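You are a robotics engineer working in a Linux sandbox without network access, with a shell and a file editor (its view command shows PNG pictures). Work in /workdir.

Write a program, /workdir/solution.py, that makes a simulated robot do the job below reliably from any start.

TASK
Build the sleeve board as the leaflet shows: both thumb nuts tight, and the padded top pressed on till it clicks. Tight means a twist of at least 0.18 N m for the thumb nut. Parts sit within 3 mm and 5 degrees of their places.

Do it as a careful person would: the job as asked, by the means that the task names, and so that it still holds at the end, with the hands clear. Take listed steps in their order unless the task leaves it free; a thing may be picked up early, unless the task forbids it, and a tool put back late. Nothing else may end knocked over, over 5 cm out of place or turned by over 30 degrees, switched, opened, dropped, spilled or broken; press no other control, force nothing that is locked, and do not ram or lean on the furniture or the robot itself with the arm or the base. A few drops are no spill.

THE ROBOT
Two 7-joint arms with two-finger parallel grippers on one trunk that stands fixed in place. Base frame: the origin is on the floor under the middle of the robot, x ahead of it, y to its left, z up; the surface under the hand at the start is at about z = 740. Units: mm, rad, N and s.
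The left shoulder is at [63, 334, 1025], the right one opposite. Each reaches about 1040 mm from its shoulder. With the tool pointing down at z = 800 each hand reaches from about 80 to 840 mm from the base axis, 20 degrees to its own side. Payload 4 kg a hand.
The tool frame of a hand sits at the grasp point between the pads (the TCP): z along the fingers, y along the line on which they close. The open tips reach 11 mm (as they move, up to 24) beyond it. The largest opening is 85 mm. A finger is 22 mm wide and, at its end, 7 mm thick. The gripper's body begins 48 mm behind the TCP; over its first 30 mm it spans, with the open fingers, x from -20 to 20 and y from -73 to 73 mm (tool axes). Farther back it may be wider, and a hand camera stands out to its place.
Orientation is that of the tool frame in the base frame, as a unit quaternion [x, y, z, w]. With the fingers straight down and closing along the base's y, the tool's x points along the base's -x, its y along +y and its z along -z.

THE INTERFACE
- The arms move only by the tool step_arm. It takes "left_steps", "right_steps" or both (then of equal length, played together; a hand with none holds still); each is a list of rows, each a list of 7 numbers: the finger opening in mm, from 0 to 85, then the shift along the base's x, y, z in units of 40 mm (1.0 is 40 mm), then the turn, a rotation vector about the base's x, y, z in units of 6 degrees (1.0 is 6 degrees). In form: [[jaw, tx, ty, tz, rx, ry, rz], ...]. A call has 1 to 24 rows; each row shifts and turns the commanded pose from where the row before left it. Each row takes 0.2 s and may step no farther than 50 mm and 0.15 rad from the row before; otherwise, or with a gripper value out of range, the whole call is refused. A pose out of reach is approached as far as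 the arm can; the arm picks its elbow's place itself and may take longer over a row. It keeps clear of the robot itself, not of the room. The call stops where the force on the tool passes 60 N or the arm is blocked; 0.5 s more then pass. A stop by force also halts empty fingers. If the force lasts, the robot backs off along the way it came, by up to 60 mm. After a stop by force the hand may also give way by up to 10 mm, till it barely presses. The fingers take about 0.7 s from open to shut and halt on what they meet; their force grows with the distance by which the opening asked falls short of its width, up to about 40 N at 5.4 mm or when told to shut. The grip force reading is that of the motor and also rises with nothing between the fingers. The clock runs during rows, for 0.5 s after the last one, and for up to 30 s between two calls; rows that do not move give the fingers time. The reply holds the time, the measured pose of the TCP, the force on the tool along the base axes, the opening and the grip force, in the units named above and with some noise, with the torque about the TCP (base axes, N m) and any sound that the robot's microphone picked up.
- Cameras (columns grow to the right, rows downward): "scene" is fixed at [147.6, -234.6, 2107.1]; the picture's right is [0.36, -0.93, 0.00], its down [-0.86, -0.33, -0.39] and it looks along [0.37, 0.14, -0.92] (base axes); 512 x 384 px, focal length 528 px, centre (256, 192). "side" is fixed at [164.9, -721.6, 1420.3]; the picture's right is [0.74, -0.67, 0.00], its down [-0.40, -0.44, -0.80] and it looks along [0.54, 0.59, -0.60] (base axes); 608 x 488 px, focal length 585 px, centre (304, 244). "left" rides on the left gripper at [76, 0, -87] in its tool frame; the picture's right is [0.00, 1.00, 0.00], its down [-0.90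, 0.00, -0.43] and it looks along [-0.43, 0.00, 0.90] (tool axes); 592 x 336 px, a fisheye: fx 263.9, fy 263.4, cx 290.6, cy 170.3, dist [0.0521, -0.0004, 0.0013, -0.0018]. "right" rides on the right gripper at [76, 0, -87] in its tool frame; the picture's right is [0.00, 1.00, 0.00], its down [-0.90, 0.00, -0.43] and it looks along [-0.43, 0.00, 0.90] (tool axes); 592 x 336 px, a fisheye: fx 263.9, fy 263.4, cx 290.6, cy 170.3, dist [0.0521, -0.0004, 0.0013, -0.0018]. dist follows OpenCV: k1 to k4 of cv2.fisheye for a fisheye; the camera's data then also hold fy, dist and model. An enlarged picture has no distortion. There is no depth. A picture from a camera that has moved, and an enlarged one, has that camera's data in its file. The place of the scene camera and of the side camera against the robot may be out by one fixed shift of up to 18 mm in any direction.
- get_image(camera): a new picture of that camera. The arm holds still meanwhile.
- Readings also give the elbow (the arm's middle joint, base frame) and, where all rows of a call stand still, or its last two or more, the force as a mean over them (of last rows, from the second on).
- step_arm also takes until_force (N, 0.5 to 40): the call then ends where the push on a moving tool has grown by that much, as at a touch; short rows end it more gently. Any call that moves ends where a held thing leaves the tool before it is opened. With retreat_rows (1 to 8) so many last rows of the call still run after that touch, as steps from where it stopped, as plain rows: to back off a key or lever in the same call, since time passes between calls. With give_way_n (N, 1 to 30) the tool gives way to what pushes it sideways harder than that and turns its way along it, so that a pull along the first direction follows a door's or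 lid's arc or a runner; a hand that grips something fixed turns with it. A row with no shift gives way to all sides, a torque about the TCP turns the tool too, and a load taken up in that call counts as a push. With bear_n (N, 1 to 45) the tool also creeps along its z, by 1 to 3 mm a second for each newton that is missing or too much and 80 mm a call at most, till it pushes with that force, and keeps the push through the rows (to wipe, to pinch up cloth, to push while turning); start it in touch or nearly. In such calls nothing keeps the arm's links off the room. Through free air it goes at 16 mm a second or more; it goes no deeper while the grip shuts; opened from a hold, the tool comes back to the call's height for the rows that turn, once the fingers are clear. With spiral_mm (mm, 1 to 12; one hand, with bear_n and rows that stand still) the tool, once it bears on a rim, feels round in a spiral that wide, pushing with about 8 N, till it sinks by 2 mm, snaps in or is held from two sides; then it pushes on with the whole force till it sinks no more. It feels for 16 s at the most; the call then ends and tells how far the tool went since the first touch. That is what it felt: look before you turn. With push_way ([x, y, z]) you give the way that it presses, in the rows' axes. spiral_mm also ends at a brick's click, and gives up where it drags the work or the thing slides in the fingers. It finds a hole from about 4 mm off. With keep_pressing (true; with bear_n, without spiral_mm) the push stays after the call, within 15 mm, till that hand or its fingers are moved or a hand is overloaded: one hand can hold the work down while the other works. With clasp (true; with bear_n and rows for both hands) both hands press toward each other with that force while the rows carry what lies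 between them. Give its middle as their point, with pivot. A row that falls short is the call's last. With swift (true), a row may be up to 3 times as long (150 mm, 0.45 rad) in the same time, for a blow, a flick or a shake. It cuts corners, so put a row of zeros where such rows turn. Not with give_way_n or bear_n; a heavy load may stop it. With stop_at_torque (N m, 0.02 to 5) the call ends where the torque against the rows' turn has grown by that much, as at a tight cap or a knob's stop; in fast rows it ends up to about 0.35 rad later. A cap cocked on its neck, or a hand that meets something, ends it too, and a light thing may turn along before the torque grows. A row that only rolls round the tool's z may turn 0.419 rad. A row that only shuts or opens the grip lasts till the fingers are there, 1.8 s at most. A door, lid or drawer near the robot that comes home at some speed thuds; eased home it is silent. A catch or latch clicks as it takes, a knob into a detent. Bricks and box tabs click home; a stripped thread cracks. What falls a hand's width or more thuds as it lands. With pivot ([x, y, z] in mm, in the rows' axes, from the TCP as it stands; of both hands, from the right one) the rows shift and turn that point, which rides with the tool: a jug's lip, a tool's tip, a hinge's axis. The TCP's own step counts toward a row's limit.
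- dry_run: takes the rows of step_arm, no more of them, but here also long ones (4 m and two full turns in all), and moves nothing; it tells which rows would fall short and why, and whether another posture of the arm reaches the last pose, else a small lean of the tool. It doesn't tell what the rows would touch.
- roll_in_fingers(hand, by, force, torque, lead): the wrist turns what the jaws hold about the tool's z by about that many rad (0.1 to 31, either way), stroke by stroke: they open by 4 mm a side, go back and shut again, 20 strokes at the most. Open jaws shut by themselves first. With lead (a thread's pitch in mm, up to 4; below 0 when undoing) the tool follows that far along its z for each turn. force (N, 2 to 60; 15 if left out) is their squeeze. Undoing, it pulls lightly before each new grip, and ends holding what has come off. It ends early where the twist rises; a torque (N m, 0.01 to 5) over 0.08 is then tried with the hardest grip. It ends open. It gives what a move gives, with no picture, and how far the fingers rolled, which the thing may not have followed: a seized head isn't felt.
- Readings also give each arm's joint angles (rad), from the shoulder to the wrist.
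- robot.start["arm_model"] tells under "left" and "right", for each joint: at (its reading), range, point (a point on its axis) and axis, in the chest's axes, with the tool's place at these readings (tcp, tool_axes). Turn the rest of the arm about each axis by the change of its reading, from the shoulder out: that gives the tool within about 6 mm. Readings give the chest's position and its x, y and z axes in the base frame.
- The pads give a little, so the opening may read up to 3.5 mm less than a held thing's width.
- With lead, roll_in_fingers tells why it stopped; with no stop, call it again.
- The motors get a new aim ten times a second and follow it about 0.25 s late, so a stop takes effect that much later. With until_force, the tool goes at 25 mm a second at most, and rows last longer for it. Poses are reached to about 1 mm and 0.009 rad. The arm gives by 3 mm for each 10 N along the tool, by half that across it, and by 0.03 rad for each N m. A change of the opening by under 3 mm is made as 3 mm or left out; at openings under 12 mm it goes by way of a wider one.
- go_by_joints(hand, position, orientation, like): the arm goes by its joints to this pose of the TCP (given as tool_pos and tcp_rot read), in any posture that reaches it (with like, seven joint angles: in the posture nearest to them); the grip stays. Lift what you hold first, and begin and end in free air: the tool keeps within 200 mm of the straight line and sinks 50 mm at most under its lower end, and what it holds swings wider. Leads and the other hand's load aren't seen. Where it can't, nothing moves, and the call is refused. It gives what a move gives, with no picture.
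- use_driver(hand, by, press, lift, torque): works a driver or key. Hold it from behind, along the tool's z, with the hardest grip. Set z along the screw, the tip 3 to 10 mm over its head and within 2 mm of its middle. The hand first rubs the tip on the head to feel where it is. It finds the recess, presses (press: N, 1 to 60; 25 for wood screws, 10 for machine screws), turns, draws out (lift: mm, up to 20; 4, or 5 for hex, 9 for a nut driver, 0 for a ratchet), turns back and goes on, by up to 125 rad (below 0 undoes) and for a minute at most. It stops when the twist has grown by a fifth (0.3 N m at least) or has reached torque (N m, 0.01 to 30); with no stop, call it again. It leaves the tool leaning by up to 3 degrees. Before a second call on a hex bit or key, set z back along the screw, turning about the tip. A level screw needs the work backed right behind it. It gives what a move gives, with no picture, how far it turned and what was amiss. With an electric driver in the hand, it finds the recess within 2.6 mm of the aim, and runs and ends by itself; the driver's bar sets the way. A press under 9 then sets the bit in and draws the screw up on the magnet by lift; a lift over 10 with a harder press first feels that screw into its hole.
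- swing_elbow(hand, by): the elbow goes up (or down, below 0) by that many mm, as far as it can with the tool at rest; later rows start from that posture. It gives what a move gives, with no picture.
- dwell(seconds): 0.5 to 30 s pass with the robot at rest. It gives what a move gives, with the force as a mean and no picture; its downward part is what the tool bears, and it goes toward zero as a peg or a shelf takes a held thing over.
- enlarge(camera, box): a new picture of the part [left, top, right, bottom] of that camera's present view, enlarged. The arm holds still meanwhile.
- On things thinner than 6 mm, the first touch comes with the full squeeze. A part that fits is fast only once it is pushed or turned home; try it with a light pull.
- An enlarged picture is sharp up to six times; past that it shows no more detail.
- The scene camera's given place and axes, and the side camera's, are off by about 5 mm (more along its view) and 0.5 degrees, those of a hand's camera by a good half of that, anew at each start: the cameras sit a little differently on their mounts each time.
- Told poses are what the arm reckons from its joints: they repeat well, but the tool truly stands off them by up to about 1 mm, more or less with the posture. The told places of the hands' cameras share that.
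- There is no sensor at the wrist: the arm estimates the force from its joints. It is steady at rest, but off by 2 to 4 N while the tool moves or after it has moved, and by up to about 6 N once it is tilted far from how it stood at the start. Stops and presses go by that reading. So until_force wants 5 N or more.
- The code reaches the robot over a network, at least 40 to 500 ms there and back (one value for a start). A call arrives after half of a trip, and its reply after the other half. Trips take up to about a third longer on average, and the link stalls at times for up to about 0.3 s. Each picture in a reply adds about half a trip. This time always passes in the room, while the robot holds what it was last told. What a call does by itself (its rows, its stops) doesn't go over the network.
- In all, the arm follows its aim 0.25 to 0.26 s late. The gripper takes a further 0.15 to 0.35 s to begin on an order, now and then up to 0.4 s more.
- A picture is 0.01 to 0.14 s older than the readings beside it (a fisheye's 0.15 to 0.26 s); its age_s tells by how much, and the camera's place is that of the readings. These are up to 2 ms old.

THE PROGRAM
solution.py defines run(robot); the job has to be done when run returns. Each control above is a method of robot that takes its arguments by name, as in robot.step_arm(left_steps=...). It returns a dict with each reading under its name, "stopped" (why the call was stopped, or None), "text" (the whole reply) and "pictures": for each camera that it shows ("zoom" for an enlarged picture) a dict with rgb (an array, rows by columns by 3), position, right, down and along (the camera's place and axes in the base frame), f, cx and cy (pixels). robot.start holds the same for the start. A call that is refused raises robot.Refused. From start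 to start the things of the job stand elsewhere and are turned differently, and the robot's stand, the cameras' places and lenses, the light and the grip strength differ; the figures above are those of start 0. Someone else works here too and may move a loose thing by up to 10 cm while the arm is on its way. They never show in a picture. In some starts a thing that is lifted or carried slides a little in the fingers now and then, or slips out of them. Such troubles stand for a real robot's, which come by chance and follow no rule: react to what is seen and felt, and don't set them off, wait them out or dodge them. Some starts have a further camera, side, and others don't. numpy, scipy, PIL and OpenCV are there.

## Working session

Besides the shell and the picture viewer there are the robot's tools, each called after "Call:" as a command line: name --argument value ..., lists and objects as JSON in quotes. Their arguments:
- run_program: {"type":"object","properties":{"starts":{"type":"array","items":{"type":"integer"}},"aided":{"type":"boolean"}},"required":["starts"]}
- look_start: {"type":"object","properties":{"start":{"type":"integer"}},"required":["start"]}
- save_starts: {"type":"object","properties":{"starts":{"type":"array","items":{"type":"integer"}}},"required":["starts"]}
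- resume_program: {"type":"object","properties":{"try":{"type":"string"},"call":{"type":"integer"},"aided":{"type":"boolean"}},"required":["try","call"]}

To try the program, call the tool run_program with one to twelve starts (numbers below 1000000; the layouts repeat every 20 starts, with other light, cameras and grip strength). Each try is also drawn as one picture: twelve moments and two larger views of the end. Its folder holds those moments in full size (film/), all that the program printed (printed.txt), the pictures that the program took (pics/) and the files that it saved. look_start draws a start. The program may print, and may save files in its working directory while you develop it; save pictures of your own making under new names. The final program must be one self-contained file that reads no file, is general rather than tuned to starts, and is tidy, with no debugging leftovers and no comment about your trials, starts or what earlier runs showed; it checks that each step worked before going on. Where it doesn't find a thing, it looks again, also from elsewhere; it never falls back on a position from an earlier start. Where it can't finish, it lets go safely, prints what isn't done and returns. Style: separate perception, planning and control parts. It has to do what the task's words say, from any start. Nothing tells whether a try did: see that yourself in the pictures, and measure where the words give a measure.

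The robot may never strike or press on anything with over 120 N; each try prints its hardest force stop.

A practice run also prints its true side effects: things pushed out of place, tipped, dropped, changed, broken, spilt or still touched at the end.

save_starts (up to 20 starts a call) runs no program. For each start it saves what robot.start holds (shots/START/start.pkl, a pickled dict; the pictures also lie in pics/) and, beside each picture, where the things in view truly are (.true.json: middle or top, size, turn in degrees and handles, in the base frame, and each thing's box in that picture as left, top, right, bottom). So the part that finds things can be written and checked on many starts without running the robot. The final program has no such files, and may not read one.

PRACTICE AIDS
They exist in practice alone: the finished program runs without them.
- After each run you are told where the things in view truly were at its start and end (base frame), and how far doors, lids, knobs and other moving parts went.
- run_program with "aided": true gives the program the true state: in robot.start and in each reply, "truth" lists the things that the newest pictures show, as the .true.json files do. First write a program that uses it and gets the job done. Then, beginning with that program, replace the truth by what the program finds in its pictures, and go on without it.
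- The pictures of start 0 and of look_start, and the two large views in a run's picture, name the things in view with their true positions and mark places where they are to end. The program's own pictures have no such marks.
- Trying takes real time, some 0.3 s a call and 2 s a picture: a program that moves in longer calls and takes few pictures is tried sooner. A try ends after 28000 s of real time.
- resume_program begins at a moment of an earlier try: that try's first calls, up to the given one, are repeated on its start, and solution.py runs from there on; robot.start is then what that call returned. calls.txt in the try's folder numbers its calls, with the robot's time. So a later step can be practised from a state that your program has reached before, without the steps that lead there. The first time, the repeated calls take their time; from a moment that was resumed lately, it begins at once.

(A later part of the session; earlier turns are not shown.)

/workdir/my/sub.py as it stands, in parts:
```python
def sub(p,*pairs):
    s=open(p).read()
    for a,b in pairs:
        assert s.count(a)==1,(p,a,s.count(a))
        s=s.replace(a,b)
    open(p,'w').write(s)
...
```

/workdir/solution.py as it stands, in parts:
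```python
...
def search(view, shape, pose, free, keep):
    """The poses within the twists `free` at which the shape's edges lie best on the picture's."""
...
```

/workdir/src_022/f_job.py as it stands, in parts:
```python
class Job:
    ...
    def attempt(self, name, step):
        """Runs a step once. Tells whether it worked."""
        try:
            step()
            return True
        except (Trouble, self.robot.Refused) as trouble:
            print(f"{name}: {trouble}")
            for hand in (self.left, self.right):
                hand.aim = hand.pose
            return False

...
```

```bash
cd /workdir && cat src/c_spot.py; sed -n 140,240p src/d_plan.py
```

```text
def level_grid(middle, half, step):
    """Points of a level plane: rows along x and columns along y."""
    x, y = (np.arange(-(h // step), h // step + 1) * step for h in half)
    return np.dstack(np.meshgrid(x, y, [0.0], indexing="ij")) + np.asarray(middle, float)


def is_wood(hues):
    return (np.abs(hues[..., 0] - 0.32) < 0.14) & (np.abs(hues[..., 1] - 0.33) < 0.22)


def is_table(hues):
    return (np.abs(hues[..., 0]) < 0.09) & (np.abs(hues[..., 1]) < 0.11) & (hues[..., 2] > -0.7)


def is_cloth(hues):
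    return (hues[..., 1] + 0.12 * np.minimum(-hues[..., 2], 0.5) < -0.21) & (hues[..., 2] > -0.9)


def peaks(score, count, apart):
    """The places of the highest peaks, at least `apart` cells from each other."""
    score = score.copy()
    for _ in range(count):
        row, column = np.unravel_index(score.argmax(), score.shape)
        yield score[row, column], row, column
        cv2.circle(score, (int(column), int(row)), int(apart), -9.0, -1)


def spot_board(view, shape, z, base=None, step=4.0):
    """Where a board of this shape lies best in a wide picture, with a score of up to 1.

    The wood of the `base`, where that is given, is not taken for the board's.
    """
    points = level_grid([620, 0, z], (520, 800), step)
    hues = cv2.GaussianBlur(view.hues(points).astype(np.float32), (0, 0), 1.0 if shape is TOP else 0.3)
    evidence = np.where(is_cloth(hues) if shape is TOP else is_wood(hues), 1.0, -1.0)
    evidence = (evidence * view.sees(points)).astype(np.float32)
    if base is not None and shape is ARM:
        evidence[BASE.outside(base, points) < 20] = 0.0
    around = level_grid([0, 0, 0], (200, 200), step)
    best = (-1.0, None)
    for yaw in np.radians(np.arange(0, 180 if shape is BASE else 360, 3)):
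        outside = shape.outside(Pose.level([0, 0, 0], yaw), around)
        body, band = outside < 0, (outside > 0) & (outside < 18)
        kernel = (body / body.sum() - band / band.sum()).astype(np.float32) / 2
        score, row, column = next(peaks(cv2.filter2D(evidence, -1, kernel, borderType=0), 1, 1))
        if score > best[0]:
            best = (score, Pose.level(points[row, column], yaw))
    return best[1], float(best[0])


def measure_board(view, shape, guess):
    """Measures a board that lies near `guess`, either way round."""
    free = freedom(x=12, y=10, z=1, yaw=0.06, axes=guess.axes)
    return best_fit(measure(view, shape, guess.spun(spin), free) for spin in (0, np.pi))


def orient_base(view, outline):
    """The base with this outline, so turned that the picture shows its middle bolt, and the fit's quality."""
    return best_fit((base, measure_upright(view, BOLT, base.along(BOLTS_ON_BASE[0], BOLT_Z), 4.0)[1])
                    for base in (outline, outline.spun(np.pi)))


def measure_loose_board(view, shape, guess):
    """Measures a board that shows near `guess`, but may lie higher, lower or aslant."""
    def fit(rise, pitch, spin):
        start = guess.shifted(rise * view.sight_line(guess.at)) @ hand_pose([0, 0, 0], spin, pitch)
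        starts = search(view, shape, start, freedom(x=60, y=14, yaw=0.07, axes=start.axes), 2)
        return best_fit(refine(view, shape, pose, free, (12, 12, 8, 5, 3, 2, 2)) for pose in starts)

    level = measure_board(view, shape, guess)
    if level[1] > 0.8:
        return level
    free = freedom(x=20, y=20, z=25, roll=0.15, pitch=0.15, yaw=0.06, axes=guess.axes)
    lies = ((-22, 0), (0, 0), (30, 0), (80, 0), (0, -0.12), (0, 0.12), (45, -0.33), (45, 0.33))
    aslant = best_fit(fit(rise, pitch, spin) for rise, pitch in lies for spin in (0, np.pi))
    return aslant if aslant[1] > max(level[1] + 0.05, 0.7) else level


def centred_by_ends(view, top):
    """A fit of the padded top may be off by whole stripes. Returns the pose that has its ends in their places."""
    def agreement(pose):
        points, _, gaps, contrast = compare(view, TOP, pose, 4)
        at_ends = np.abs(pose.local(points)[:, 0]) > TOP.length / 2 - 10.0
        return np.sum(at_ends * (np.abs(gaps) < 3.0) * contrast / (contrast + 0.1))

    return max((top @ Pose(count * STRIPE_SPACING * AHEAD) for count in sorted(range(-5, 6), key=abs)), key=agreement)


def shows_pockets(view, top):
    """Whether the padded top at this pose shows the pockets that it has underneath for the nuts."""
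    free = freedom(x=15, y=6, z=8, axes=top.axes)
    return all(measure(view, POCKET, top @ Pose(x * AHEAD), free)[1] > 0.85 for x in BOLT_HOLES)


def spot_round(view, shape, z, middle, count=5, step=1.0):
    """Places at height z where a picture shows the part's face: two circles, one inside the other."""
    points = level_grid([middle[0], middle[1], z], SURVEY_HALF, step)
    tensor = gradient_tensor(sample(view.log, view.project(points)), 0.8)
    tensor /= (np.sqrt(tensor[..., 0] + tensor[..., 2]) + 0.15)[..., None] ** 2
    tensor *= view.sees(points)[..., None]
    around = level_grid([0, 0, 0], (shape.radius + 3,) * 2, step)
    radius, twice = np.linalg.norm(around, axis=2), 2 * np.arctan2(around[..., 0], around[..., 1])
    score = 1.0
    for circle in (shape.radius - 0.4, shape.rings[-1][0] + 0.3):
        weight = np.exp(-((radius - circle) / 0.8) ** 2)
        weight /= weight.sum()
        radial = (cv2.filter2D(tensor[..., 0] - tensor[..., 2], -1, weight * np.cos(twice))
                  + cv2.filter2D(2 * tensor[..., 1], -1, weight * np.sin(twice)))
        score = score * np.sqrt(np.maximum(radial, 0))
    return [Pose(points[row, column]) for peak, row, column in peaks(score, count, shape.radius / step) if peak > 0.2]


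def through_marks(fits, stations, z, slack):
    """The pose that has two measured marks at these stations, and the worse mark's quality."""
    places, qualities = zip(*((pose.at, quality) for pose, quality in fits))
    stretch = np.linalg.norm(places[1] - places[0]) - np.ptp(stations)
    return pose_through(places, stations, z), min(qualities) * (abs(stretch) < slack)


def measure_mounted_arm(view, middle, last_seen):
    """Measures the arm on its posts by its peg holes. The quality is that of the bolts where it then has them."""
    def with_bolts(pose):
        marks = ((BOLT, BOLT_Z), (NUT, NUT_Z))
        return pose, np.mean([max(measure_upright(view, shape, pose.along(x, z), 4.0, 3.0)[1] for shape, z in marks)
                              for x in BOLT_HOLES])

    holes = [measure_upright(view, PEG_HOLE, guess.at, 2.0) for guess in spot_round(view, PEG_HOLE, ARM_Z, middle, 20)]
    pairs = [through_marks(pair, PEG_HOLES, ARM_Z, 6.0) for pair in itertools.permutations(holes, 2)]
    fits = [with_bolts(pose) for pose, quality in pairs if quality > GOOD_FIT and np.cos(pose.yaw - last_seen.yaw) > 0]
    return best_fit([fit for fit in fits if fit[1] > 0.65] or [with_bolts(last_seen)])


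def looks_brass(view, top):
    """Whether the part with this top is yellow. Its face may glare white, so its rim and side count too."""
    rim = ring(12.5, -0.5, 48)[0]
    rim = rim[np.argsort(rim @ (view.camera.at - top))[-16:]]
    face, rim, side = (np.median(view.hues(top + points)[:, 1]) for points in (ring(8.5, 0, 24)[0], rim, rim - 7 * UP))
    return face > 0.12 or max(rim, side) > 0.45


def has_colour(view, shape, at):
    """Whether what shows at this place has the colour of such a part."""
    if isinstance(shape, Toppled):
        hues = view.hues(at[..., None, :] + ring(4.0, 0, 8)[0]).mean(-2)
        return (np.abs(hues[..., 0] - 0.32) < 0.18) & (hues[..., 1] > (0.36 if shape is TOPPLED[NUT] else 0.08))
    return shape is POST or looks_brass(view, at) == (shape is NUT)


def measure_from_afar(view, shape, guess):
    """Measures a small part in a picture that is too coarse to tell its height or slant."""
    return measure(view, shape, guess, freedom(x=3, y=3, z=1, yaw=0.08 * isinstance(shape, Toppled)))


def measure_from_near(view, shape, guess, doubt=10.0):
    """Measures a small part that shows near `guess`, but may lie higher, lower or aslant."""
    def fit(start, slide, rise, tilt, keep):
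        free = freedom(x=slide, y=slide, roll=tilt * (not toppled), pitch=tilt, yaw=0.15 * toppled, axes=guess.axes)
        free = np.vstack([free, np.r_[rise * view.sight_line(guess.at), 0, 0, 0]])
        pose, quality = measure(view, shape, start, free, keep)
        return pose, quality * (abs(pose.at[2] - guess.at[2]) < 28.0)

    toppled = isinstance(shape, Toppled)
    level = fit(guess, doubt, 16.0, 0.0, 3)
    if level[1] > 0.8:
        return level
    start, slide, count = (guess, doubt, 2) if toppled else (level[0], 3.0, 8)
    hinges = [direction(guess.yaw + np.pi / 2 + 2 * np.pi * k / count) for k in range(count)]
    aslant = best_fit(fit(start.moved(np.r_[0, 0, 0, 0.35 * hinge]), slide, 10.0, 0.15, 1) for hinge in hinges)
    return aslant if aslant[1] > level[1] + 0.08 else level


def identify(view, shape, guess, method):
    """Measures what was taken for this shape. Returns the shape that it has, its pose and the fit's quality."""
    fits = []
    for kind in (shape, *LOOK_ALIKES.get(shape, ())):
        pose, quality = method(view, kind, guess)
        fits.append((kind, pose, quality - 0.3 * (not has_colour(view, kind, pose.at))))
    return best_fit(fits)


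def spot_toppled(view, shape, middle, count=5):
    """Poses at which a picture best shows the outline of such a part round a patch of its colour."""
    guesses = []
    for centre in level_grid([middle[0], middle[1], TRAY_Z + shape.radius], SURVEY_HALF + 40, 80.0).reshape(-1, 3):
        places = level_grid(centre, (40, 40), 2.0).reshape(-1, 3)
        places = places[view.sees(places) & has_colour(view, shape, places)]
        if len(places):
            shifts, fits = view.project(places) - view.project(centre), []
            for yaw in np.radians(np.arange(0, 180, 6)):
                _, pixels, normals, _ = edge_pixels(view, shape, Pose.level(centre, yaw))
                sides = edge_evidence(view, pixels + shifts[:, None], normals, 2.0).reshape(len(places), 4, -1)
                score = sides.mean(2).prod(1) ** 0.25
                fits.append((Pose.level(places[score.argmax()], yaw), score.max()))
            guesses.append(best_fit(fits))
    return [pose for pose, score in sorted(guesses, key=lambda guess: -guess[1])[:count] if score > 0.4]


def confirmed(view, guesses, least):
    """Those (shape, pose) guesses that fit the picture with at least this quality, the best first."""
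    found = []
    fits = [identify(view, shape, guess, measure_from_afar) for shape, guess in guesses]
    for kind, pose, quality in sorted(fits, key=lambda fit: -fit[2]):
        if quality > least and all(np.linalg.norm(pose.at - other.at) > 15 for _, other in found):
            found.append((kind, pose))
    return found


def spot_small_parts(view, middle, arm=None):
    """The (shape, pose) of the upright posts, washers and nuts round this place, also on the `arm`."""
    guesses = [(shape, pose) for shape in (POST, WASHER, NUT)
               for pose in spot_round(view, shape, LYING_Z[shape], middle)]
    if arm is not None:
        guesses += [(shape, pose) for shape in (WASHER, NUT)
                    for pose in spot_round(view, shape, ARM_Z + shape.height, middle) if ARM.outside(arm, pose.at) < 0]
    return confirmed(view, guesses, GOOD_FIT)


def spot_toppled_parts(view, middle, shape):
    """The (shape, pose) of what may be such toppled parts round this place."""
    return confirmed(view, [(shape, pose) for pose in spot_toppled(view, shape, middle)], 0.5)


def shows_on_bolt(view, base, pose):
    """Whether a part that was spotted at this pose is only one that sits on a bolt."""
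    seats = np.array([base.along(x, z) for x in BOLTS_ON_BASE for z in (POST_Z, WASHER_Z, NUT_Z)])
    return np.linalg.norm(view.project(seats) - view.project(pose.at), axis=1).min() < 12 * view.scale(pose.at)


def measure_held(view, shape, hand, held, slide):
    """Measures a part between the fingers, where it may have slid or swivelled from `held`."""
    long = isinstance(shape, Board)
    lines = HELD_LOOK.get(shape, shape)
    free = freedom(x=slide, y=0.5, z=8, roll=0.01, pitch=0.08 if long else 0.3, yaw=0.01 * long, axes=hand.axes)
    fits = [refine(view, lines, hand @ held, free)]
    if long or fits[0][1] < 0.8:
        fits.append(measure(view, lines, hand @ held.shifted(-5 * UP), free, keep=6))
    if shape is TOP:
        found = hand.inverse() @ best_fit(fits)[0]
        nearest = round((held.at[0] - found.at[0]) / STRIPE_SPACING)
        fits = [refine(view, lines, hand @ found @ Pose([(nearest + k) * STRIPE_SPACING, 0, 0]), free)
                for k in range(-2, 3)]
    pose, quality = best_fit(fits)
    return hand.inverse() @ pose, quality


def aligned(view, base):
    """The view, with its camera so shifted that it shows the base where that is known to be."""
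    seen, _ = measure_board(view, BASE, spot_board(view, BASE, BASE_Z)[0])
    return View(view.picture, view.told.inverse() @ view.camera.shifted(base.at - seen.at))


def free_room(view, base):
    """How far each point of the table is from anything but the base. Returns it as a function."""
    step, half = 4.0, np.array([520.0, 800.0])
    points = level_grid([620, 0, TABLE_Z], half, step)
    hues = cv2.GaussianBlur(view.hues(points).astype(np.float32), (0, 0), 0.8)
    taken = ~(is_table(hues) & view.sees(points)) & (BASE.outside(base, points) > 12)
    taken = cv2.morphologyEx(taken.astype(np.uint8), cv2.MORPH_OPEN, np.ones((5, 5), np.uint8))
    room = cv2.distanceTransform(1 - taken, cv2.DIST_L2, 5) * step
    return lambda places: sample(room, ((places - points[0, 0]) / step)[..., 1::-1])

def plan_round_grips(reach, shape, part, in_the_way):
    """The grips on a small part that keep best clear of these points, the easiest first."""
    easy = reach.easy_yaw(part.at)
    if isinstance(shape, Toppled) or part.tilt > 0.1:
        line = part.yaw if isinstance(shape, Toppled) else np.arctan2(part.axes[1, 2], part.axes[0, 2])
        spins = sorted((spin for spin in wrap(line - easy + np.array([0, np.pi])) if abs(spin) < 3.0), key=abs)
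    else:
        spins = np.pi / 8 * np.array([0, 4, 2, -2, 1, -3, 3, -1, -4, 6, -6, 5, -5, 7, -7])
    grips = [grip_on_round(reach, shape, part, easy + spin, lean)
             for lean in (0.0, -0.3, 0.3, -0.6, 0.6) for spin in spins]
    grips = [(grip, clashes(grip, 2 * shape.radius + 15.0, in_the_way)) for grip in grips if grip is not None]
    fewest = min((count for _, count in grips), default=0)
    return [grip for grip, count in sorted(grips, key=lambda entry: entry[1]) if count <= 4 * fewest]


def plan_setting_aside(reach, shape, held, room):
    """The pose at which a small part that sits askew is let go to settle upright. None if there is no room."""
    spots = level_grid(SPARE_PLACE, (50, 70), 10.0).reshape(-1, 3)
    spot = spots[room(spots).argmax()]
    safe = 0.4 * np.arctan2(2 * shape.radius, shape.height)
    slant = np.clip(np.arctan2(held.axes[0, 2], held.axes[2, 2]), -safe, safe)
    foot = hand_pose(spot + shape.radius * abs(np.sin(slant)) * UP, reach.easy_yaw(spot) + 0.9, slant)
    return foot @ Pose(shape.height * UP) if room(spot) > 35.0 else None


def is_workable(base, left, right, margin=0.0):
    """Whether the left hand reaches both bolts and the right one can lay boards on this base."""
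    over_bolts = [Pose(base.along(x, CLEAR_Z + 62)) for x in BOLTS_ON_BASE]
    over_middle = Pose(base.along(BOLTS_ON_BASE[0], CLEAR_Z + 32))
    return (max(left.excess(pose) for pose in over_bolts) < -2 - margin
            and right.excess(over_middle) < -25 - margin
            and abs(wrap(base.yaw - right.heading(base.at))) > 0.33 + 0.008 * margin)


def trail(base, bolt_x, shift, twist, steps=8):
    """The poses of the base as it is drawn by one bolt and trails behind that like a cart.

    The fingers' friction on the bolt adds `twist`, in rad for each mm.
    """
    lever = bolt_x + DRAG_RADIUS ** 2 / bolt_x
    poses = [base]
    for _ in range(steps):
        yaw = poses[-1].yaw + (poses[-1].axes[:, 1] @ shift / lever + twist * np.linalg.norm(shift)) / steps
        poses.append(Pose.level(poses[-1].along(bolt_x, BASE_Z) + shift / steps - bolt_x * direction(yaw), yaw))
    return poses[1:]


def plan_base_move(base, room, left, right):
    """The shortest pull that makes the base workable and touches nothing: a bolt and the base's poses."""
    outline = np.c_[BASE.outline[::2], np.zeros(len(BASE.outline[::2]))]
    needed = np.minimum(room(base.point(outline)) - 3, 20)
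    shifts = level_grid([-80, 0, 0], (160, 160), 10.0).reshape(-1, 3)
    for shift, k, twist in itertools.product(sorted(shifts, key=np.linalg.norm), (0, 1), (0, -0.002, 0.002)):
        poses = trail(base, BOLTS_ON_BASE[k], shift, twist)
        if is_workable(poses[-1], left, right, margin=10.0) and all(
                (room(pose.point(outline)) >= needed).all() for pose in poses):
            return k, poses
    return None


def seat_on(base, shape):
    """Where the arm or the padded top belongs on this base."""
    return base.shifted((BOLTS_ON_BASE[0] - BOLT_HOLES[0]) * base.axes[:, 0]).at_height(SEATED_Z[shape])


def base_under(board):
    return Pose.level(board.along(BOLT_HOLES[0] - BOLTS_ON_BASE[0], BASE_Z), board.yaw)


def base_with_bolt_at(base, k, point):
    """The base with its bolt k brought to this point and the other one moved as little as can be."""
    bolts = [base.along(x, BASE_Z) for x in BOLTS_ON_BASE]
    bolts[k] = np.r_[point[:2], BASE_Z]
    turned = pose_through(bolts, BOLTS_ON_BASE, BASE_Z)
    return turned.shifted(bolts[k] - turned.along(BOLTS_ON_BASE[k], BASE_Z))


def entry_height(shape):
    """The height of a part's top face as it begins to go on."""
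    return TOP_Z + PEG_LENGTH if shape is TOP else BOLT_Z + shape.height


def resting_height(shape):
    """The height to which a part's top face sinks by its own weight."""
    return SEATED_Z[shape] + {NUT: 6.0, TOP: 2.5}.get(shape, 0.0)


def lies_over(part, seat):
    return np.linalg.norm((part.at - seat.at)[:2]) < 7.0 and abs(wrap(part.yaw - seat.yaw)) < 0.06


def has_entered(shape, part):
    """Whether a part is far enough on, at both of its ends, to find its seat when let go."""
    stations, depth = {POST: ((-8, 8), 30.0), WASHER: ((-5, 5), 2.0), NUT: ((-5, 5), 4.0),
                       ARM: (BOLT_HOLES, 5.0), TOP: (PEG_HOLES, 3.5)}[shape]
    return part.point(np.outer(stations, [1, 0, 0]))[:, 2].max() < entry_height(shape) - depth
```

```bash
cd /workdir && cat > /tmp/ed.py <<'EOF'
exec(open('my/sub.py').read())
sub('src/f_job.py',
("""        except (Trouble, self.robot.Refused) as trouble:
""", """        except (Trouble, self.robot.Refused, ValueError) as trouble:    # the last where a fit has no solution
"""),
)
EOF
python3 /tmp/ed.py && my/build.sh final && awk 'length>120{print FILENAME": "FNR}' solution.py; wc -l solution.py
python3 - <<'EOF'
import ast,re,collections
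src=open('/workdir/solution.py').read(); t=ast.parse(src)
names=[n.name for n in ast.walk(t) if isinstance(n,(ast.FunctionDef,ast.ClassDef))]+[x.id for n in t.body if isinstance(n,ast.Assign) for x in n.targets if isinstance(x,ast.Name)]
print('unused:',[n for n in set(names) if len(re.findall(r'\b'+n+r'\b',src))<2 and not n.startswith('__')])
print('files/truth:',re.findall(r'open\(|pickle|truth|imwrite|np\.load|np\.save|import os|import sys',src))
print([l for l in src.splitlines() if re.search(r'#.*(trial|start \d|run \d|earlier|debug|TODO)',l,re.I)])
EOF
grep -n "print(" solution.py; tail -8 solution.py; cp solution.py final_023.py
```

```text
1813 solution.py
unused: []
files/truth: []
[]
1397:            print(f"{name}: {trouble}")
1813:    print("Not done: " + "; ".join(undone) + "." if undone else "The sleeve board is built.")
        raise Trouble("it did not click")


def run(robot):
    job = Job(robot)
    undone = job.build()
    job.leave()
    print("Not done: " + "; ".join(undone) + "." if undone else "The sleeve board is built.")
```

Call:
run_program --starts '[1510,1511,1512,1513,1514,1515,1516,1517,1518,1519]'

```text
start 1510: the program ran to its end; ended at 1119 s after 333 calls; force stops 0; side effects: none; picture: runs/023_start1510/film.png
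truly, at the start (base frame, mm): sleeve board base middle [568.0, 35.0, 803.0], turned -18.0 degrees; sleeve board arm middle [662.0, -306.0, 767.0], turned 179.0 degrees; wooden post middle [706.0, 361.0, 783.0], turned -103.0 degrees; washer middle [592.0, 387.0, 755.0], turned -103.0 degrees; wooden post middle [685.0, 273.0, 783.0], turned -103.0 degrees; washer middle [571.0, 300.0, 755.0], turned -103.0 degrees; thumb nut middle [645.0, 375.0, 752.0], turned -103.0 degrees; thumb nut middle [625.0, 287.0, 752.0], turned -103.0 degrees; padded top middle [660.0, -400.0, 768.0], turned 179.0 degrees; sleeve board parts tray middle [635.0, 331.0, 747.0], turned -103.0 degrees
truly, at the end (base frame, mm): sleeve board base middle [529.0, 43.0, 803.0], turned -19.0 degrees; sleeve board arm middle [528.0, 43.0, 842.0], turned -19.0 degrees; wooden post middle [653.0, 1.0, 797.0], turned -134.0 degrees; washer middle [543.0, 38.0, 850.0], turned -137.0 degrees; wooden post middle [544.0, 39.0, 797.0], turned -138.0 degrees; washer middle [653.0, 1.0, 850.0], turned -135.0 degrees; thumb nut middle [652.0, 1.0, 858.0], turned -167.0 degrees; thumb nut middle [544.0, 38.0, 858.0], turned -153.0 degrees; padded top middle [528.0, 43.0, 857.0], turned -18.0 degrees; small orange t-shirt middle [664.0, 602.0, 775.0], its own corners (two of the hem, then the upper outer ends) [[580.0, 595.0, 747.0], [649.0, 607.0, 745.0], [699.0, 494.0, 745.0], [614.0, 681.0, 745.0]], the middle of its top edge [737.0, 568.0, 749.0], 20% lying open; sleeve board parts tray middle [635.0, 331.0, 747.0], turned -103.0 degrees; sleeve board tray middle [658.0, -353.0, 750.0], turned -91.0 degrees
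the post on the middle bolt: the post slipped out of the fingers
The sleeve board is built.

start 1511: the program ran to its end; ended at 1076 s after 303 calls; force stops 0; side effects: none; picture: runs/023_start1511/film.png
truly, at the start (base frame, mm): sleeve board base middle [663.0, -24.0, 803.0], turned -82.0 degrees; sleeve board arm middle [730.0, -309.0, 767.0], turned -177.0 degrees; wooden post middle [683.0, 317.0, 783.0], turned -92.0 degrees; washer middle [566.0, 322.0, 755.0], turned -92.0 degrees; wooden post middle [680.0, 227.0, 783.0], turned -92.0 degrees; washer middle [563.0, 232.0, 755.0], turned -92.0 degrees; thumb nut middle [621.0, 320.0, 752.0], turned -92.0 degrees; thumb nut middle [618.0, 230.0, 752.0], turned -92.0 degrees; padded top middle [734.0, -403.0, 768.0], turned -177.0 degrees; sleeve board parts tray middle [620.0, 275.0, 747.0], turned -92.0 degrees; small orange t-shirt middle [584.0, 576.0, 775.0], its own corners (two of the hem, then the upper outer ends) [[502.0, 555.0, 747.0], [569.0, 578.0, 745.0], [636.0, 475.0, 745.0], [522.0, 646.0, 745.0]], the middle of its top edge [662.0, 554.0, 749.0], 20% lying open; ironing tub middle [669.0, 570.0, 780.0], turned -86.0 degrees; small orange t-shirt middle [757.0, 574.0, 775.0], its own corners (two of the hem, then the upper outer ends) [[728.0, 563.0, 746.0], [755.0, 556.0, 745.0], [827.0, 494.0, 745.0], [737.0, 673.0, 746.0]], the middle of its top edge [798.0, 606.0, 746.0], 20% lying open
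truly, at the end (base frame, mm): sleeve board base middle [559.0, -25.0, 803.0], turned -97.0 degrees; sleeve board arm middle [559.0, -22.0, 842.0], turned -96.0 degrees; wooden post middle [544.0, -155.0, 797.0], turned -135.0 degrees; washer middle [557.0, -41.0, 850.0], turned -130.0 degrees; wooden post middle [557.0, -40.0, 797.0], turned -120.0 degrees; washer middle [544.0, -155.0, 850.0], turned 148.0 degrees; thumb nut middle [557.0, -40.0, 858.0], turned -156.0 degrees; thumb nut middle [544.0, -154.0, 858.0], turned -156.0 degrees; padded top middle [559.0, -22.0, 857.0], turned -96.0 degrees; small orange t-shirt middle [584.0, 576.0, 775.0], its own corners (two of the hem, then the upper outer ends) [[502.0, 555.0, 747.0], [569.0, 578.0, 745.0], [636.0, 475.0, 745.0], [522.0, 646.0, 745.0]], the middle of its top edge [662.0, 554.0, 749.0], 20% lying open; ironing tub middle [669.0, 570.0, 780.0], turned -86.0 degrees
The sleeve board is built.

start 1512: the program ran to its end; ended at 1041 s after 304 calls; force stops 0; side effects: none; picture: runs/023_start1512/film.png
truly, at the start (base frame, mm): sleeve board base middle [518.0, -68.0, 803.0], turned -56.0 degrees; sleeve board arm middle [711.0, -320.0, 767.0], turned 177.0 degrees; wooden post middle [687.0, 320.0, 783.0], turned -95.0 degrees; washer middle [570.0, 329.0, 755.0], turned -95.0 degrees; wooden post middle [680.0, 230.0, 783.0], turned -95.0 degrees; washer middle [563.0, 239.0, 755.0], turned -95.0 degrees; thumb nut middle [625.0, 325.0, 752.0], turned -95.0 degrees; thumb nut middle [618.0, 235.0, 752.0], turned -95.0 degrees; padded top middle [706.0, -414.0, 768.0], turned 177.0 degrees; sleeve board parts tray middle [622.0, 280.0, 747.0], turned -95.0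 degrees; sleeve board tray middle [706.0, -367.0, 750.0], turned -93.0 degrees; sleeve board leaflet middle [853.0, 0.0, 873.0], turned -92.0 degrees; small orange t-shirt middle [610.0, 553.0, 775.0], its own corners (two of the hem, then the upper outer ends) [[527.0, 542.0, 747.0], [595.0, 557.0, 745.0], [651.0, 447.0, 745.0], [556.0, 629.0, 745.0]], the middle of its top edge [685.0, 523.0, 749.0], 20% lying open
truly, at the end (base frame, mm): sleeve board base middle [479.0, -29.0, 803.0], turned -56.0 degrees; sleeve board arm middle [479.0, -27.0, 842.0], turned -56.0 degrees; wooden post middle [553.0, -136.0, 797.0], turned -138.0 degrees; washer middle [488.0, -41.0, 850.0], turned -138.0 degrees; wooden post middle [488.0, -41.0, 797.0], turned -126.0 degrees; washer middle [553.0, -136.0, 850.0], turned -125.0 degrees; thumb nut middle [488.0, -41.0, 858.0], turned -161.0 degrees; thumb nut middle [553.0, -136.0, 858.0], turned -156.0 degrees; padded top middle [479.0, -27.0, 857.0], turned -56.0 degrees; small orange t-shirt middle [610.0, 553.0, 775.0], its own corners (two of the hem, then the upper outer ends) [[527.0, 542.0, 747.0], [595.0, 557.0, 745.0], [651.0, 447.0, 745.0], [556.0, 629.0, 745.0]], the middle of its top edge [685.0, 523.0, 749.0], 20% lying open; ironing tub middle [694.0, 538.0, 780.0], turned -92.0 degrees
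The sleeve board is built.

start 1513: the program ran to its end; ended at 1067 s after 340 calls; force stops 0; side effects: none; picture: runs/023_start1513/film.png
truly, at the start (base frame, mm): sleeve board base middle [665.0, -2.0, 803.0], turned 112.0 degrees; sleeve board arm middle [691.0, -289.0, 767.0], turned -170.0 degrees; wooden post middle [649.0, 397.0, 783.0], turned -85.0 degrees; washer middle [532.0, 386.0, 755.0], turned -85.0 degrees; wooden post middle [657.0, 307.0, 783.0], turned -85.0 degrees; washer middle [540.0, 296.0, 755.0], turned -85.0 degrees; thumb nut middle [587.0, 391.0, 752.0], turned -85.0 degrees; thumb nut middle [595.0, 301.0, 752.0], turned -85.0 degrees; padded top middle [707.0, -382.0, 768.0], turned -170.0 degrees; sleeve board parts tray middle [591.0, 346.0, 747.0], turned -85.0 degrees; sleeve board tray middle [696.0, -336.0, 750.0], turned -80.0 degrees; small orange t-shirt middle [570.0, 610.0, 775.0], its own corners (two of the hem, then the upper outer ends) [[489.0, 590.0, 747.0], [555.0, 612.0, 745.0], [621.0, 508.0, 745.0], [509.0, 680.0, 745.0]], the middle of its top edge [648.0, 588.0, 749.0], 20% lying open
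truly, at the end (base frame, mm): sleeve board base middle [635.0, -10.0, 803.0], turned 114.0 degrees; sleeve board arm middle [636.0, -13.0, 842.0], turned 114.0 degrees; wooden post middle [583.0, 109.0, 797.0], turned -116.0 degrees; washer middle [583.0, 109.0, 850.0], turned -115.0 degrees; wooden post middle [629.0, 3.0, 797.0], turned -106.0 degrees; washer middle [629.0, 4.0, 850.0], turned -101.0 degrees; thumb nut middle [583.0, 109.0, 858.0], turned -139.0 degrees; thumb nut middle [629.0, 4.0, 858.0], turned -134.0 degrees; padded top middle [636.0, -13.0, 857.0], turned 114.0 degrees; small orange t-shirt middle [570.0, 610.0, 775.0], its own corners (two of the hem, then the upper outer ends) [[489.0, 590.0, 747.0], [555.0, 612.0, 745.0], [621.0, 508.0, 745.0], [509.0, 680.0, 745.0]], the middle of its top edge [648.0, 588.0, 749.0], 20% lying open; ironing tub middle [655.0, 603.0, 780.0], turned -87.0 degrees; sleeve board parts tray middle [591.0, 346.0, 747.0], turned -85.0 degrees
the post on the middle bolt: the post slipped out of the fingers
The sleeve board is built.

start 1514: the program ran to its end; ended at 1087 s after 322 calls; force stops 0; side effects: none; picture: runs/023_start1514/film.png
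truly, at the start (base frame, mm): sleeve board base middle [655.0, 20.0, 803.0], turned 128.0 degrees; sleeve board arm middle [736.0, -262.0, 767.0], turned -171.0 degrees; wooden post middle [668.0, 380.0, 783.0], turned -79.0 degrees; washer middle [553.0, 358.0, 755.0], turned -79.0 degrees; wooden post middle [685.0, 292.0, 783.0], turned -79.0 degrees; washer middle [570.0, 270.0, 755.0], turned -79.0 degrees; thumb nut middle [607.0, 369.0, 752.0], turned -79.0 degrees; thumb nut middle [624.0, 280.0, 752.0], turned -79.0 degrees; padded top middle [750.0, -354.0, 768.0], turned -171.0 degrees; sleeve board parts tray middle [616.0, 324.0, 747.0], turned -79.0 degrees; sleeve board tray middle [740.0, -308.0, 750.0], turned -81.0 degrees; small orange t-shirt middle [579.0, 608.0, 775.0], its own corners (two of the hem, then the upper outer ends) [[498.0, 585.0, 747.0], [564.0, 610.0, 745.0], [634.0, 509.0, 745.0], [515.0, 676.0, 745.0]], the middle of its top edge [658.0, 589.0, 749.0], 20% lying open
truly, at the end (base frame, mm): sleeve board base middle [635.0, 1.0, 803.0], turned 129.0 degrees; sleeve board arm middle [637.0, -2.0, 842.0], turned 128.0 degrees; wooden post middle [625.0, 12.0, 797.0], turned -113.0 degrees; washer middle [626.0, 12.0, 850.0], turned -109.0 degrees; wooden post middle [554.0, 102.0, 797.0], turned -101.0 degrees; washer middle [554.0, 102.0, 850.0], turned -100.0 degrees; thumb nut middle [554.0, 102.0, 858.0], turned -131.0 degrees; thumb nut middle [626.0, 13.0, 858.0], turned -124.0 degrees; padded top middle [637.0, -2.0, 857.0], turned 128.0 degrees; small orange t-shirt middle [579.0, 608.0, 775.0], its own corners (two of the hem, then the upper outer ends) [[498.0, 585.0, 747.0], [564.0, 610.0, 745.0], [634.0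, 509.0, 745.0], [515.0, 676.0, 745.0]], the middle of its top edge [658.0, 589.0, 749.0], 20% lying open; ironing tub middle [664.0, 604.0, 780.0], turned -84.0 degrees; sleeve board parts tray middle [616.0, 324.0, 747.0], turned -79.0 degrees
the padded top: the padded top slipped out of the fingers
The sleeve board is built.

start 1515: the program ran to its end; ended at 1048 s after 311 calls; force stops 0; side effects: none; picture: runs/023_start1515/film.png
truly, at the start (base frame, mm): sleeve board base middle [650.0, -55.0, 803.0], turned 63.0 degrees; sleeve board arm middle [730.0, -343.0, 767.0], turned 179.0 degrees; wooden post middle [751.0, 287.0, 783.0], turned -97.0 degrees; washer middle [635.0, 302.0, 755.0], turned -97.0 degrees; wooden post middle [740.0, 198.0, 783.0], turned -97.0 degrees; washer middle [624.0, 212.0, 755.0], turned -97.0 degrees; thumb nut middle [690.0, 295.0, 752.0], turned -97.0 degrees; thumb nut middle [679.0, 206.0, 752.0], turned -97.0 degrees; padded top middle [729.0, -437.0, 768.0], turned 179.0 degrees; sleeve board parts tray middle [684.0, 250.0, 747.0], turned -97.0 degrees; sleeve board tray middle [727.0, -390.0, 750.0], turned -91.0 degrees
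truly, at the end (base frame, mm): sleeve board base middle [632.0, -35.0, 803.0], turned 66.0 degrees; sleeve board arm middle [630.0, -38.0, 842.0], turned 66.0 degrees; wooden post middle [684.0, 84.0, 797.0], turned -116.0 degrees; washer middle [638.0, -21.0, 850.0], turned -129.0 degrees; wooden post middle [638.0, -22.0, 797.0], turned -117.0 degrees; washer middle [684.0, 83.0, 850.0], turned -104.0 degrees; thumb nut middle [684.0, 84.0, 858.0], turned -141.0 degrees; thumb nut middle [638.0, -22.0, 858.0], turned 129.0 degrees; padded top middle [630.0, -38.0, 857.0], turned 66.0 degrees; small orange t-shirt middle [693.0, 555.0, 775.0], its own corners (two of the hem, then the upper outer ends) [[609.0, 549.0, 747.0], [678.0, 560.0, 745.0], [727.0, 446.0, 745.0], [643.0, 634.0, 745.0]], the middle of its top edge [766.0, 520.0, 749.0], 20% lying open
The sleeve board is built.

start 1516: the program ran to its end; ended at 936 s after 289 calls; force stops 0; side effects: none; picture: runs/023_start1516/film.png
truly, at the start (base frame, mm): sleeve board base middle [631.0, -24.0, 803.0], turned 149.0 degrees; sleeve board arm middle [718.0, -363.0, 767.0], turned 174.0 degrees; wooden post middle [745.0, 271.0, 783.0], turned -88.0 degrees; washer middle [629.0, 266.0, 755.0], turned -88.0 degrees; wooden post middle [749.0, 181.0, 783.0], turned -88.0 degrees; washer middle [632.0, 177.0, 755.0], turned -88.0 degrees; thumb nut middle [683.0, 269.0, 752.0], turned -88.0 degrees; thumb nut middle [687.0, 179.0, 752.0], turned -88.0 degrees; padded top middle [708.0, -457.0, 768.0], turned 174.0 degrees; sleeve board tray middle [710.0, -410.0, 750.0], turned -96.0 degrees; sleeve board parts tray middle [685.0, 224.0, 747.0], turned -88.0 degrees
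truly, at the end (base frame, mm): sleeve board base middle [631.0, -23.0, 803.0], turned 149.0 degrees; sleeve board arm middle [633.0, -25.0, 842.0], turned 149.0 degrees; wooden post middle [519.0, 44.0, 797.0], turned -115.0 degrees; washer middle [618.0, -16.0, 850.0], turned -107.0 degrees; wooden post middle [618.0, -16.0, 797.0], turned -108.0 degrees; washer middle [518.0, 44.0, 850.0], turned -107.0 degrees; thumb nut middle [618.0, -16.0, 858.0], turned -137.0 degrees; thumb nut middle [519.0, 43.0, 858.0], turned -124.0 degrees; padded top middle [633.0, -25.0, 857.0], turned 149.0 degrees; small orange t-shirt middle [709.0, 525.0, 775.0], its own corners (two of the hem, then the upper outer ends) [[626.0, 517.0, 747.0], [695.0, 529.0, 745.0], [746.0, 417.0, 745.0], [658.0, 603.0, 745.0]], the middle of its top edge [784.0, 492.0, 749.0], 20% lying open
The sleeve board is built.

start 1517: the program ran to its end; ended at 1117 s after 321 calls; force stops 0; side effects: none; picture: runs/023_start1517/film.png
truly, at the start (base frame, mm): sleeve board base middle [582.0, -16.0, 803.0], turned 11.0 degrees; sleeve board arm middle [734.0, -269.0, 767.0], turned -173.0 degrees; wooden post middle [665.0, 333.0, 783.0], turned -81.0 degrees; washer middle [550.0, 314.0, 755.0], turned -81.0 degrees; wooden post middle [680.0, 245.0, 783.0], turned -81.0 degrees; washer middle [565.0, 225.0, 755.0], turned -81.0 degrees; thumb nut middle [604.0, 323.0, 752.0], turned -81.0 degrees; thumb nut middle [619.0, 234.0, 752.0], turned -81.0 degrees; padded top middle [746.0, -362.0, 768.0], turned -173.0 degrees; sleeve board parts tray middle [611.0, 279.0, 747.0], turned -81.0 degrees; small orange t-shirt middle [589.0, 596.0, 775.0], its own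 corners (two of the hem, then the upper outer ends) [[508.0, 574.0, 747.0], [574.0, 598.0, 745.0], [644.0, 497.0, 745.0], [525.0, 665.0, 745.0]], the middle of its top edge [668.0, 577.0, 749.0], 20% lying open
truly, at the end (base frame, mm): sleeve board base middle [517.0, -21.0, 803.0], turned 14.0 degrees; sleeve board arm middle [515.0, -22.0, 842.0], turned 14.0 degrees; wooden post middle [644.0, 10.0, 797.0], turned -109.0 degrees; washer middle [531.0, -17.0, 850.0], turned -110.0 degrees; wooden post middle [532.0, -18.0, 797.0], turned -110.0 degrees; washer middle [643.0, 10.0, 850.0], turned -105.0 degrees; thumb nut middle [532.0, -18.0, 858.0], turned -139.0 degrees; thumb nut middle [643.0, 10.0, 858.0], turned -121.0 degrees; padded top middle [515.0, -22.0, 857.0], turned 14.0 degrees; small orange t-shirt middle [589.0, 596.0, 775.0], its own corners (two of the hem, then the upper outer ends) [[508.0, 574.0, 747.0], [574.0, 598.0, 745.0], [644.0, 497.0, 745.0], [525.0, 665.0, 745.0]], the middle of its top edge [668.0, 577.0, 749.0], 20% lying open; ironing tub middle [674.0, 592.0, 780.0], turned -85.0 degrees
The sleeve board is built.

start 1518: the program ran to its end; ended at 1021 s after 299 calls; force stops 0; side effects: none; picture: runs/023_start1518/film.png
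truly, at the start (base frame, mm): sleeve board base middle [548.0, 20.0, 803.0], turned 73.0 degrees; sleeve board arm middle [800.0, -276.0, 767.0], turned -178.0 degrees; wooden post middle [652.0, 384.0, 783.0], turned -90.0 degrees; washer middle [535.0, 385.0, 755.0], turned -90.0 degrees; wooden post middle [651.0, 294.0, 783.0], turned -90.0 degrees; washer middle [534.0, 295.0, 755.0], turned -90.0 degrees; thumb nut middle [590.0, 385.0, 752.0], turned -90.0 degrees; thumb nut middle [589.0, 295.0, 752.0], turned -90.0 degrees; padded top middle [802.0, -369.0, 768.0], turned -178.0 degrees; sleeve board parts tray middle [590.0, 340.0, 747.0], turned -90.0 degrees
truly, at the end (base frame, mm): sleeve board base middle [548.0, 20.0, 803.0], turned 73.0 degrees; sleeve board arm middle [547.0, 17.0, 842.0], turned 73.0 degrees; wooden post middle [586.0, 144.0, 797.0], turned -115.0 degrees; washer middle [585.0, 143.0, 850.0], turned -120.0 degrees; wooden post middle [553.0, 34.0, 797.0], turned -118.0 degrees; washer middle [552.0, 33.0, 850.0], turned -115.0 degrees; thumb nut middle [585.0, 144.0, 858.0], turned -139.0 degrees; thumb nut middle [552.0, 34.0, 858.0], turned -139.0 degrees; padded top middle [547.0, 17.0, 857.0], turned 73.0 degrees; small orange t-shirt middle [559.0, 603.0, 775.0], its own corners (two of the hem, then the upper outer ends) [[478.0, 579.0, 747.0], [544.0, 605.0, 745.0], [616.0, 505.0, 745.0], [493.0, 670.0, 745.0]], the middle of its top edge [638.0, 586.0, 749.0], 20% lying open; ironing tub middle [644.0, 601.0, 780.0], turned -83.0 degrees; sleeve board parts tray middle [590.0, 340.0, 747.0], turned -90.0 degrees; small orange t-shirt middle [731.0, 610.0, 775.0], its own corners (two of the hem, then the upper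 outer ends) [[703.0, 598.0, 746.0], [731.0, 592.0, 745.0], [805.0, 533.0, 745.0], [706.0, 708.0, 746.0]], the middle of its top edge [771.0, 644.0, 746.0], 20% lying open
The sleeve board is built.

start 1519: the program ran to its end; ended at 987 s after 294 calls; force stops 0; side effects: none; picture: runs/023_start1519/film.png
truly, at the start (base frame, mm): sleeve board base middle [533.0, -83.0, 803.0], turned 179.0 degrees; sleeve board arm middle [769.0, -302.0, 767.0], turned -179.0 degrees; wooden post middle [663.0, 332.0, 783.0], turned -89.0 degrees; washer middle [546.0, 331.0, 755.0], turned -89.0 degrees; wooden post middle [664.0, 242.0, 783.0], turned -89.0 degrees; washer middle [547.0, 241.0, 755.0], turned -89.0 degrees; thumb nut middle [601.0, 332.0, 752.0], turned -89.0 degrees; thumb nut middle [602.0, 242.0, 752.0], turned -89.0 degrees; padded top middle [771.0, -396.0, 768.0], turned -179.0 degrees; sleeve board parts tray middle [602.0, 287.0, 747.0], turned -89.0 degrees; sleeve board tray middle [768.0, -349.0, 750.0], turned -89.0 degrees; small orange t-shirt middle [553.0, 578.0, 775.0], its own corners (two of the hem, then the upper outer ends) [[472.0, 558.0, 747.0], [538.0, 580.0, 745.0], [605.0, 476.0, 745.0], [492.0, 648.0, 745.0]], the middle of its top edge [631.0, 556.0, 749.0], 20% lying open; ironing tub middle [638.0, 571.0, 780.0], turned -87.0 degrees
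truly, at the end (base frame, mm): sleeve board base middle [533.0, -83.0, 803.0], turned 179.0 degrees; sleeve board arm middle [536.0, -83.0, 842.0], turned 178.0 degrees; wooden post middle [518.0, -83.0, 797.0], turned 144.0 degrees; washer middle [518.0, -83.0, 850.0], turned -117.0 degrees; wooden post middle [403.0, -80.0, 797.0], turned -131.0 degrees; washer middle [403.0, -80.0, 850.0], turned -125.0 degrees; thumb nut middle [518.0, -82.0, 858.0], turned -151.0 degrees; thumb nut middle [403.0, -80.0, 858.0], turned -156.0 degrees; padded top middle [536.0, -83.0, 857.0], turned 178.0 degrees; small orange t-shirt middle [553.0, 578.0, 775.0], its own corners (two of the hem, then the upper outer ends) [[472.0, 558.0, 747.0], [538.0, 580.0, 745.0], [605.0, 476.0, 745.0], [492.0, 648.0, 745.0]], the middle of its top edge [631.0, 556.0, 749.0], 20% lying open; ironing tub middle [638.0, 571.0, 780.0], turned -87.0 degrees; small orange t-shirt middle [726.0, 574.0, 775.0], its own corners (two of the hem, then the upper outer ends) [[697.0, 564.0, 746.0], [724.0, 557.0, 745.0], [796.0, 494.0, 745.0], [707.0, 673.0, 746.0]], the middle of its top edge [767.0, 606.0, 746.0], 20% lying open
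The sleeve board is built.
```

```bash
cd /workdir; cmp solution.py runs/023_start1514/solution.py && echo same; ls runs/023_start1514 runs/023_start1514/film; tail -22 runs/023_start1514/calls.txt | cut -c1-200; grep -h roll_in runs/023_start1515/calls.txt | cut -c1-220
```

```text
same
runs/023_start1514:
calls.txt
film
film.png
pics
printed.txt
solution.py

runs/023_start1514/film:
00_0s.png
01_43s.png
02_65s.png
03_107s.png
04_161s.png
05_203s.png
06_284s.png
07_398s.png
08_664s.png
09_880s.png
10_969s.png
11_1087s.png
301 1053.6 s step_arm
302 1054.7 s step_arm
303 1058.4 s step_arm
304 1059.3 s step_arm
305 1061.0 s step_arm
306 1062.9 s step_arm
307 1064.3 s step_arm
308 1065.4 s step_arm
309 1066.3 s step_arm
310 1067.8 s step_arm
311 1068.7 s step_arm
312 1071.1 s step_arm
313 1072.0 s step_arm
314 1074.0 s step_arm
315 1075.9 s step_arm
316 1077.4 s step_arm
317 1078.5 s step_arm
318 1079.4 s step_arm
319 1080.2 s step_arm
320 1081.7 s step_arm
321 1082.6 s step_arm
322 1086.5 s step_arm
213 483.3 s roll_in_fingers
214 556.0 s roll_in_fingers
215 606.2 s roll_in_fingers
218 623.7 s roll_in_fingers
219 637.6 s roll_in_fingers
220 644.7 s roll_in_fingers
221 657.7 s roll_in_fingers
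248 761.8 s roll_in_fingers
249 834.4 s roll_in_fingers
250 874.6 s roll_in_fingers
253 891.2 s roll_in_fingers
254 905.0 s roll_in_fingers
255 920.1 s roll_in_fingers
256 941.1 s roll_in_fingers
```

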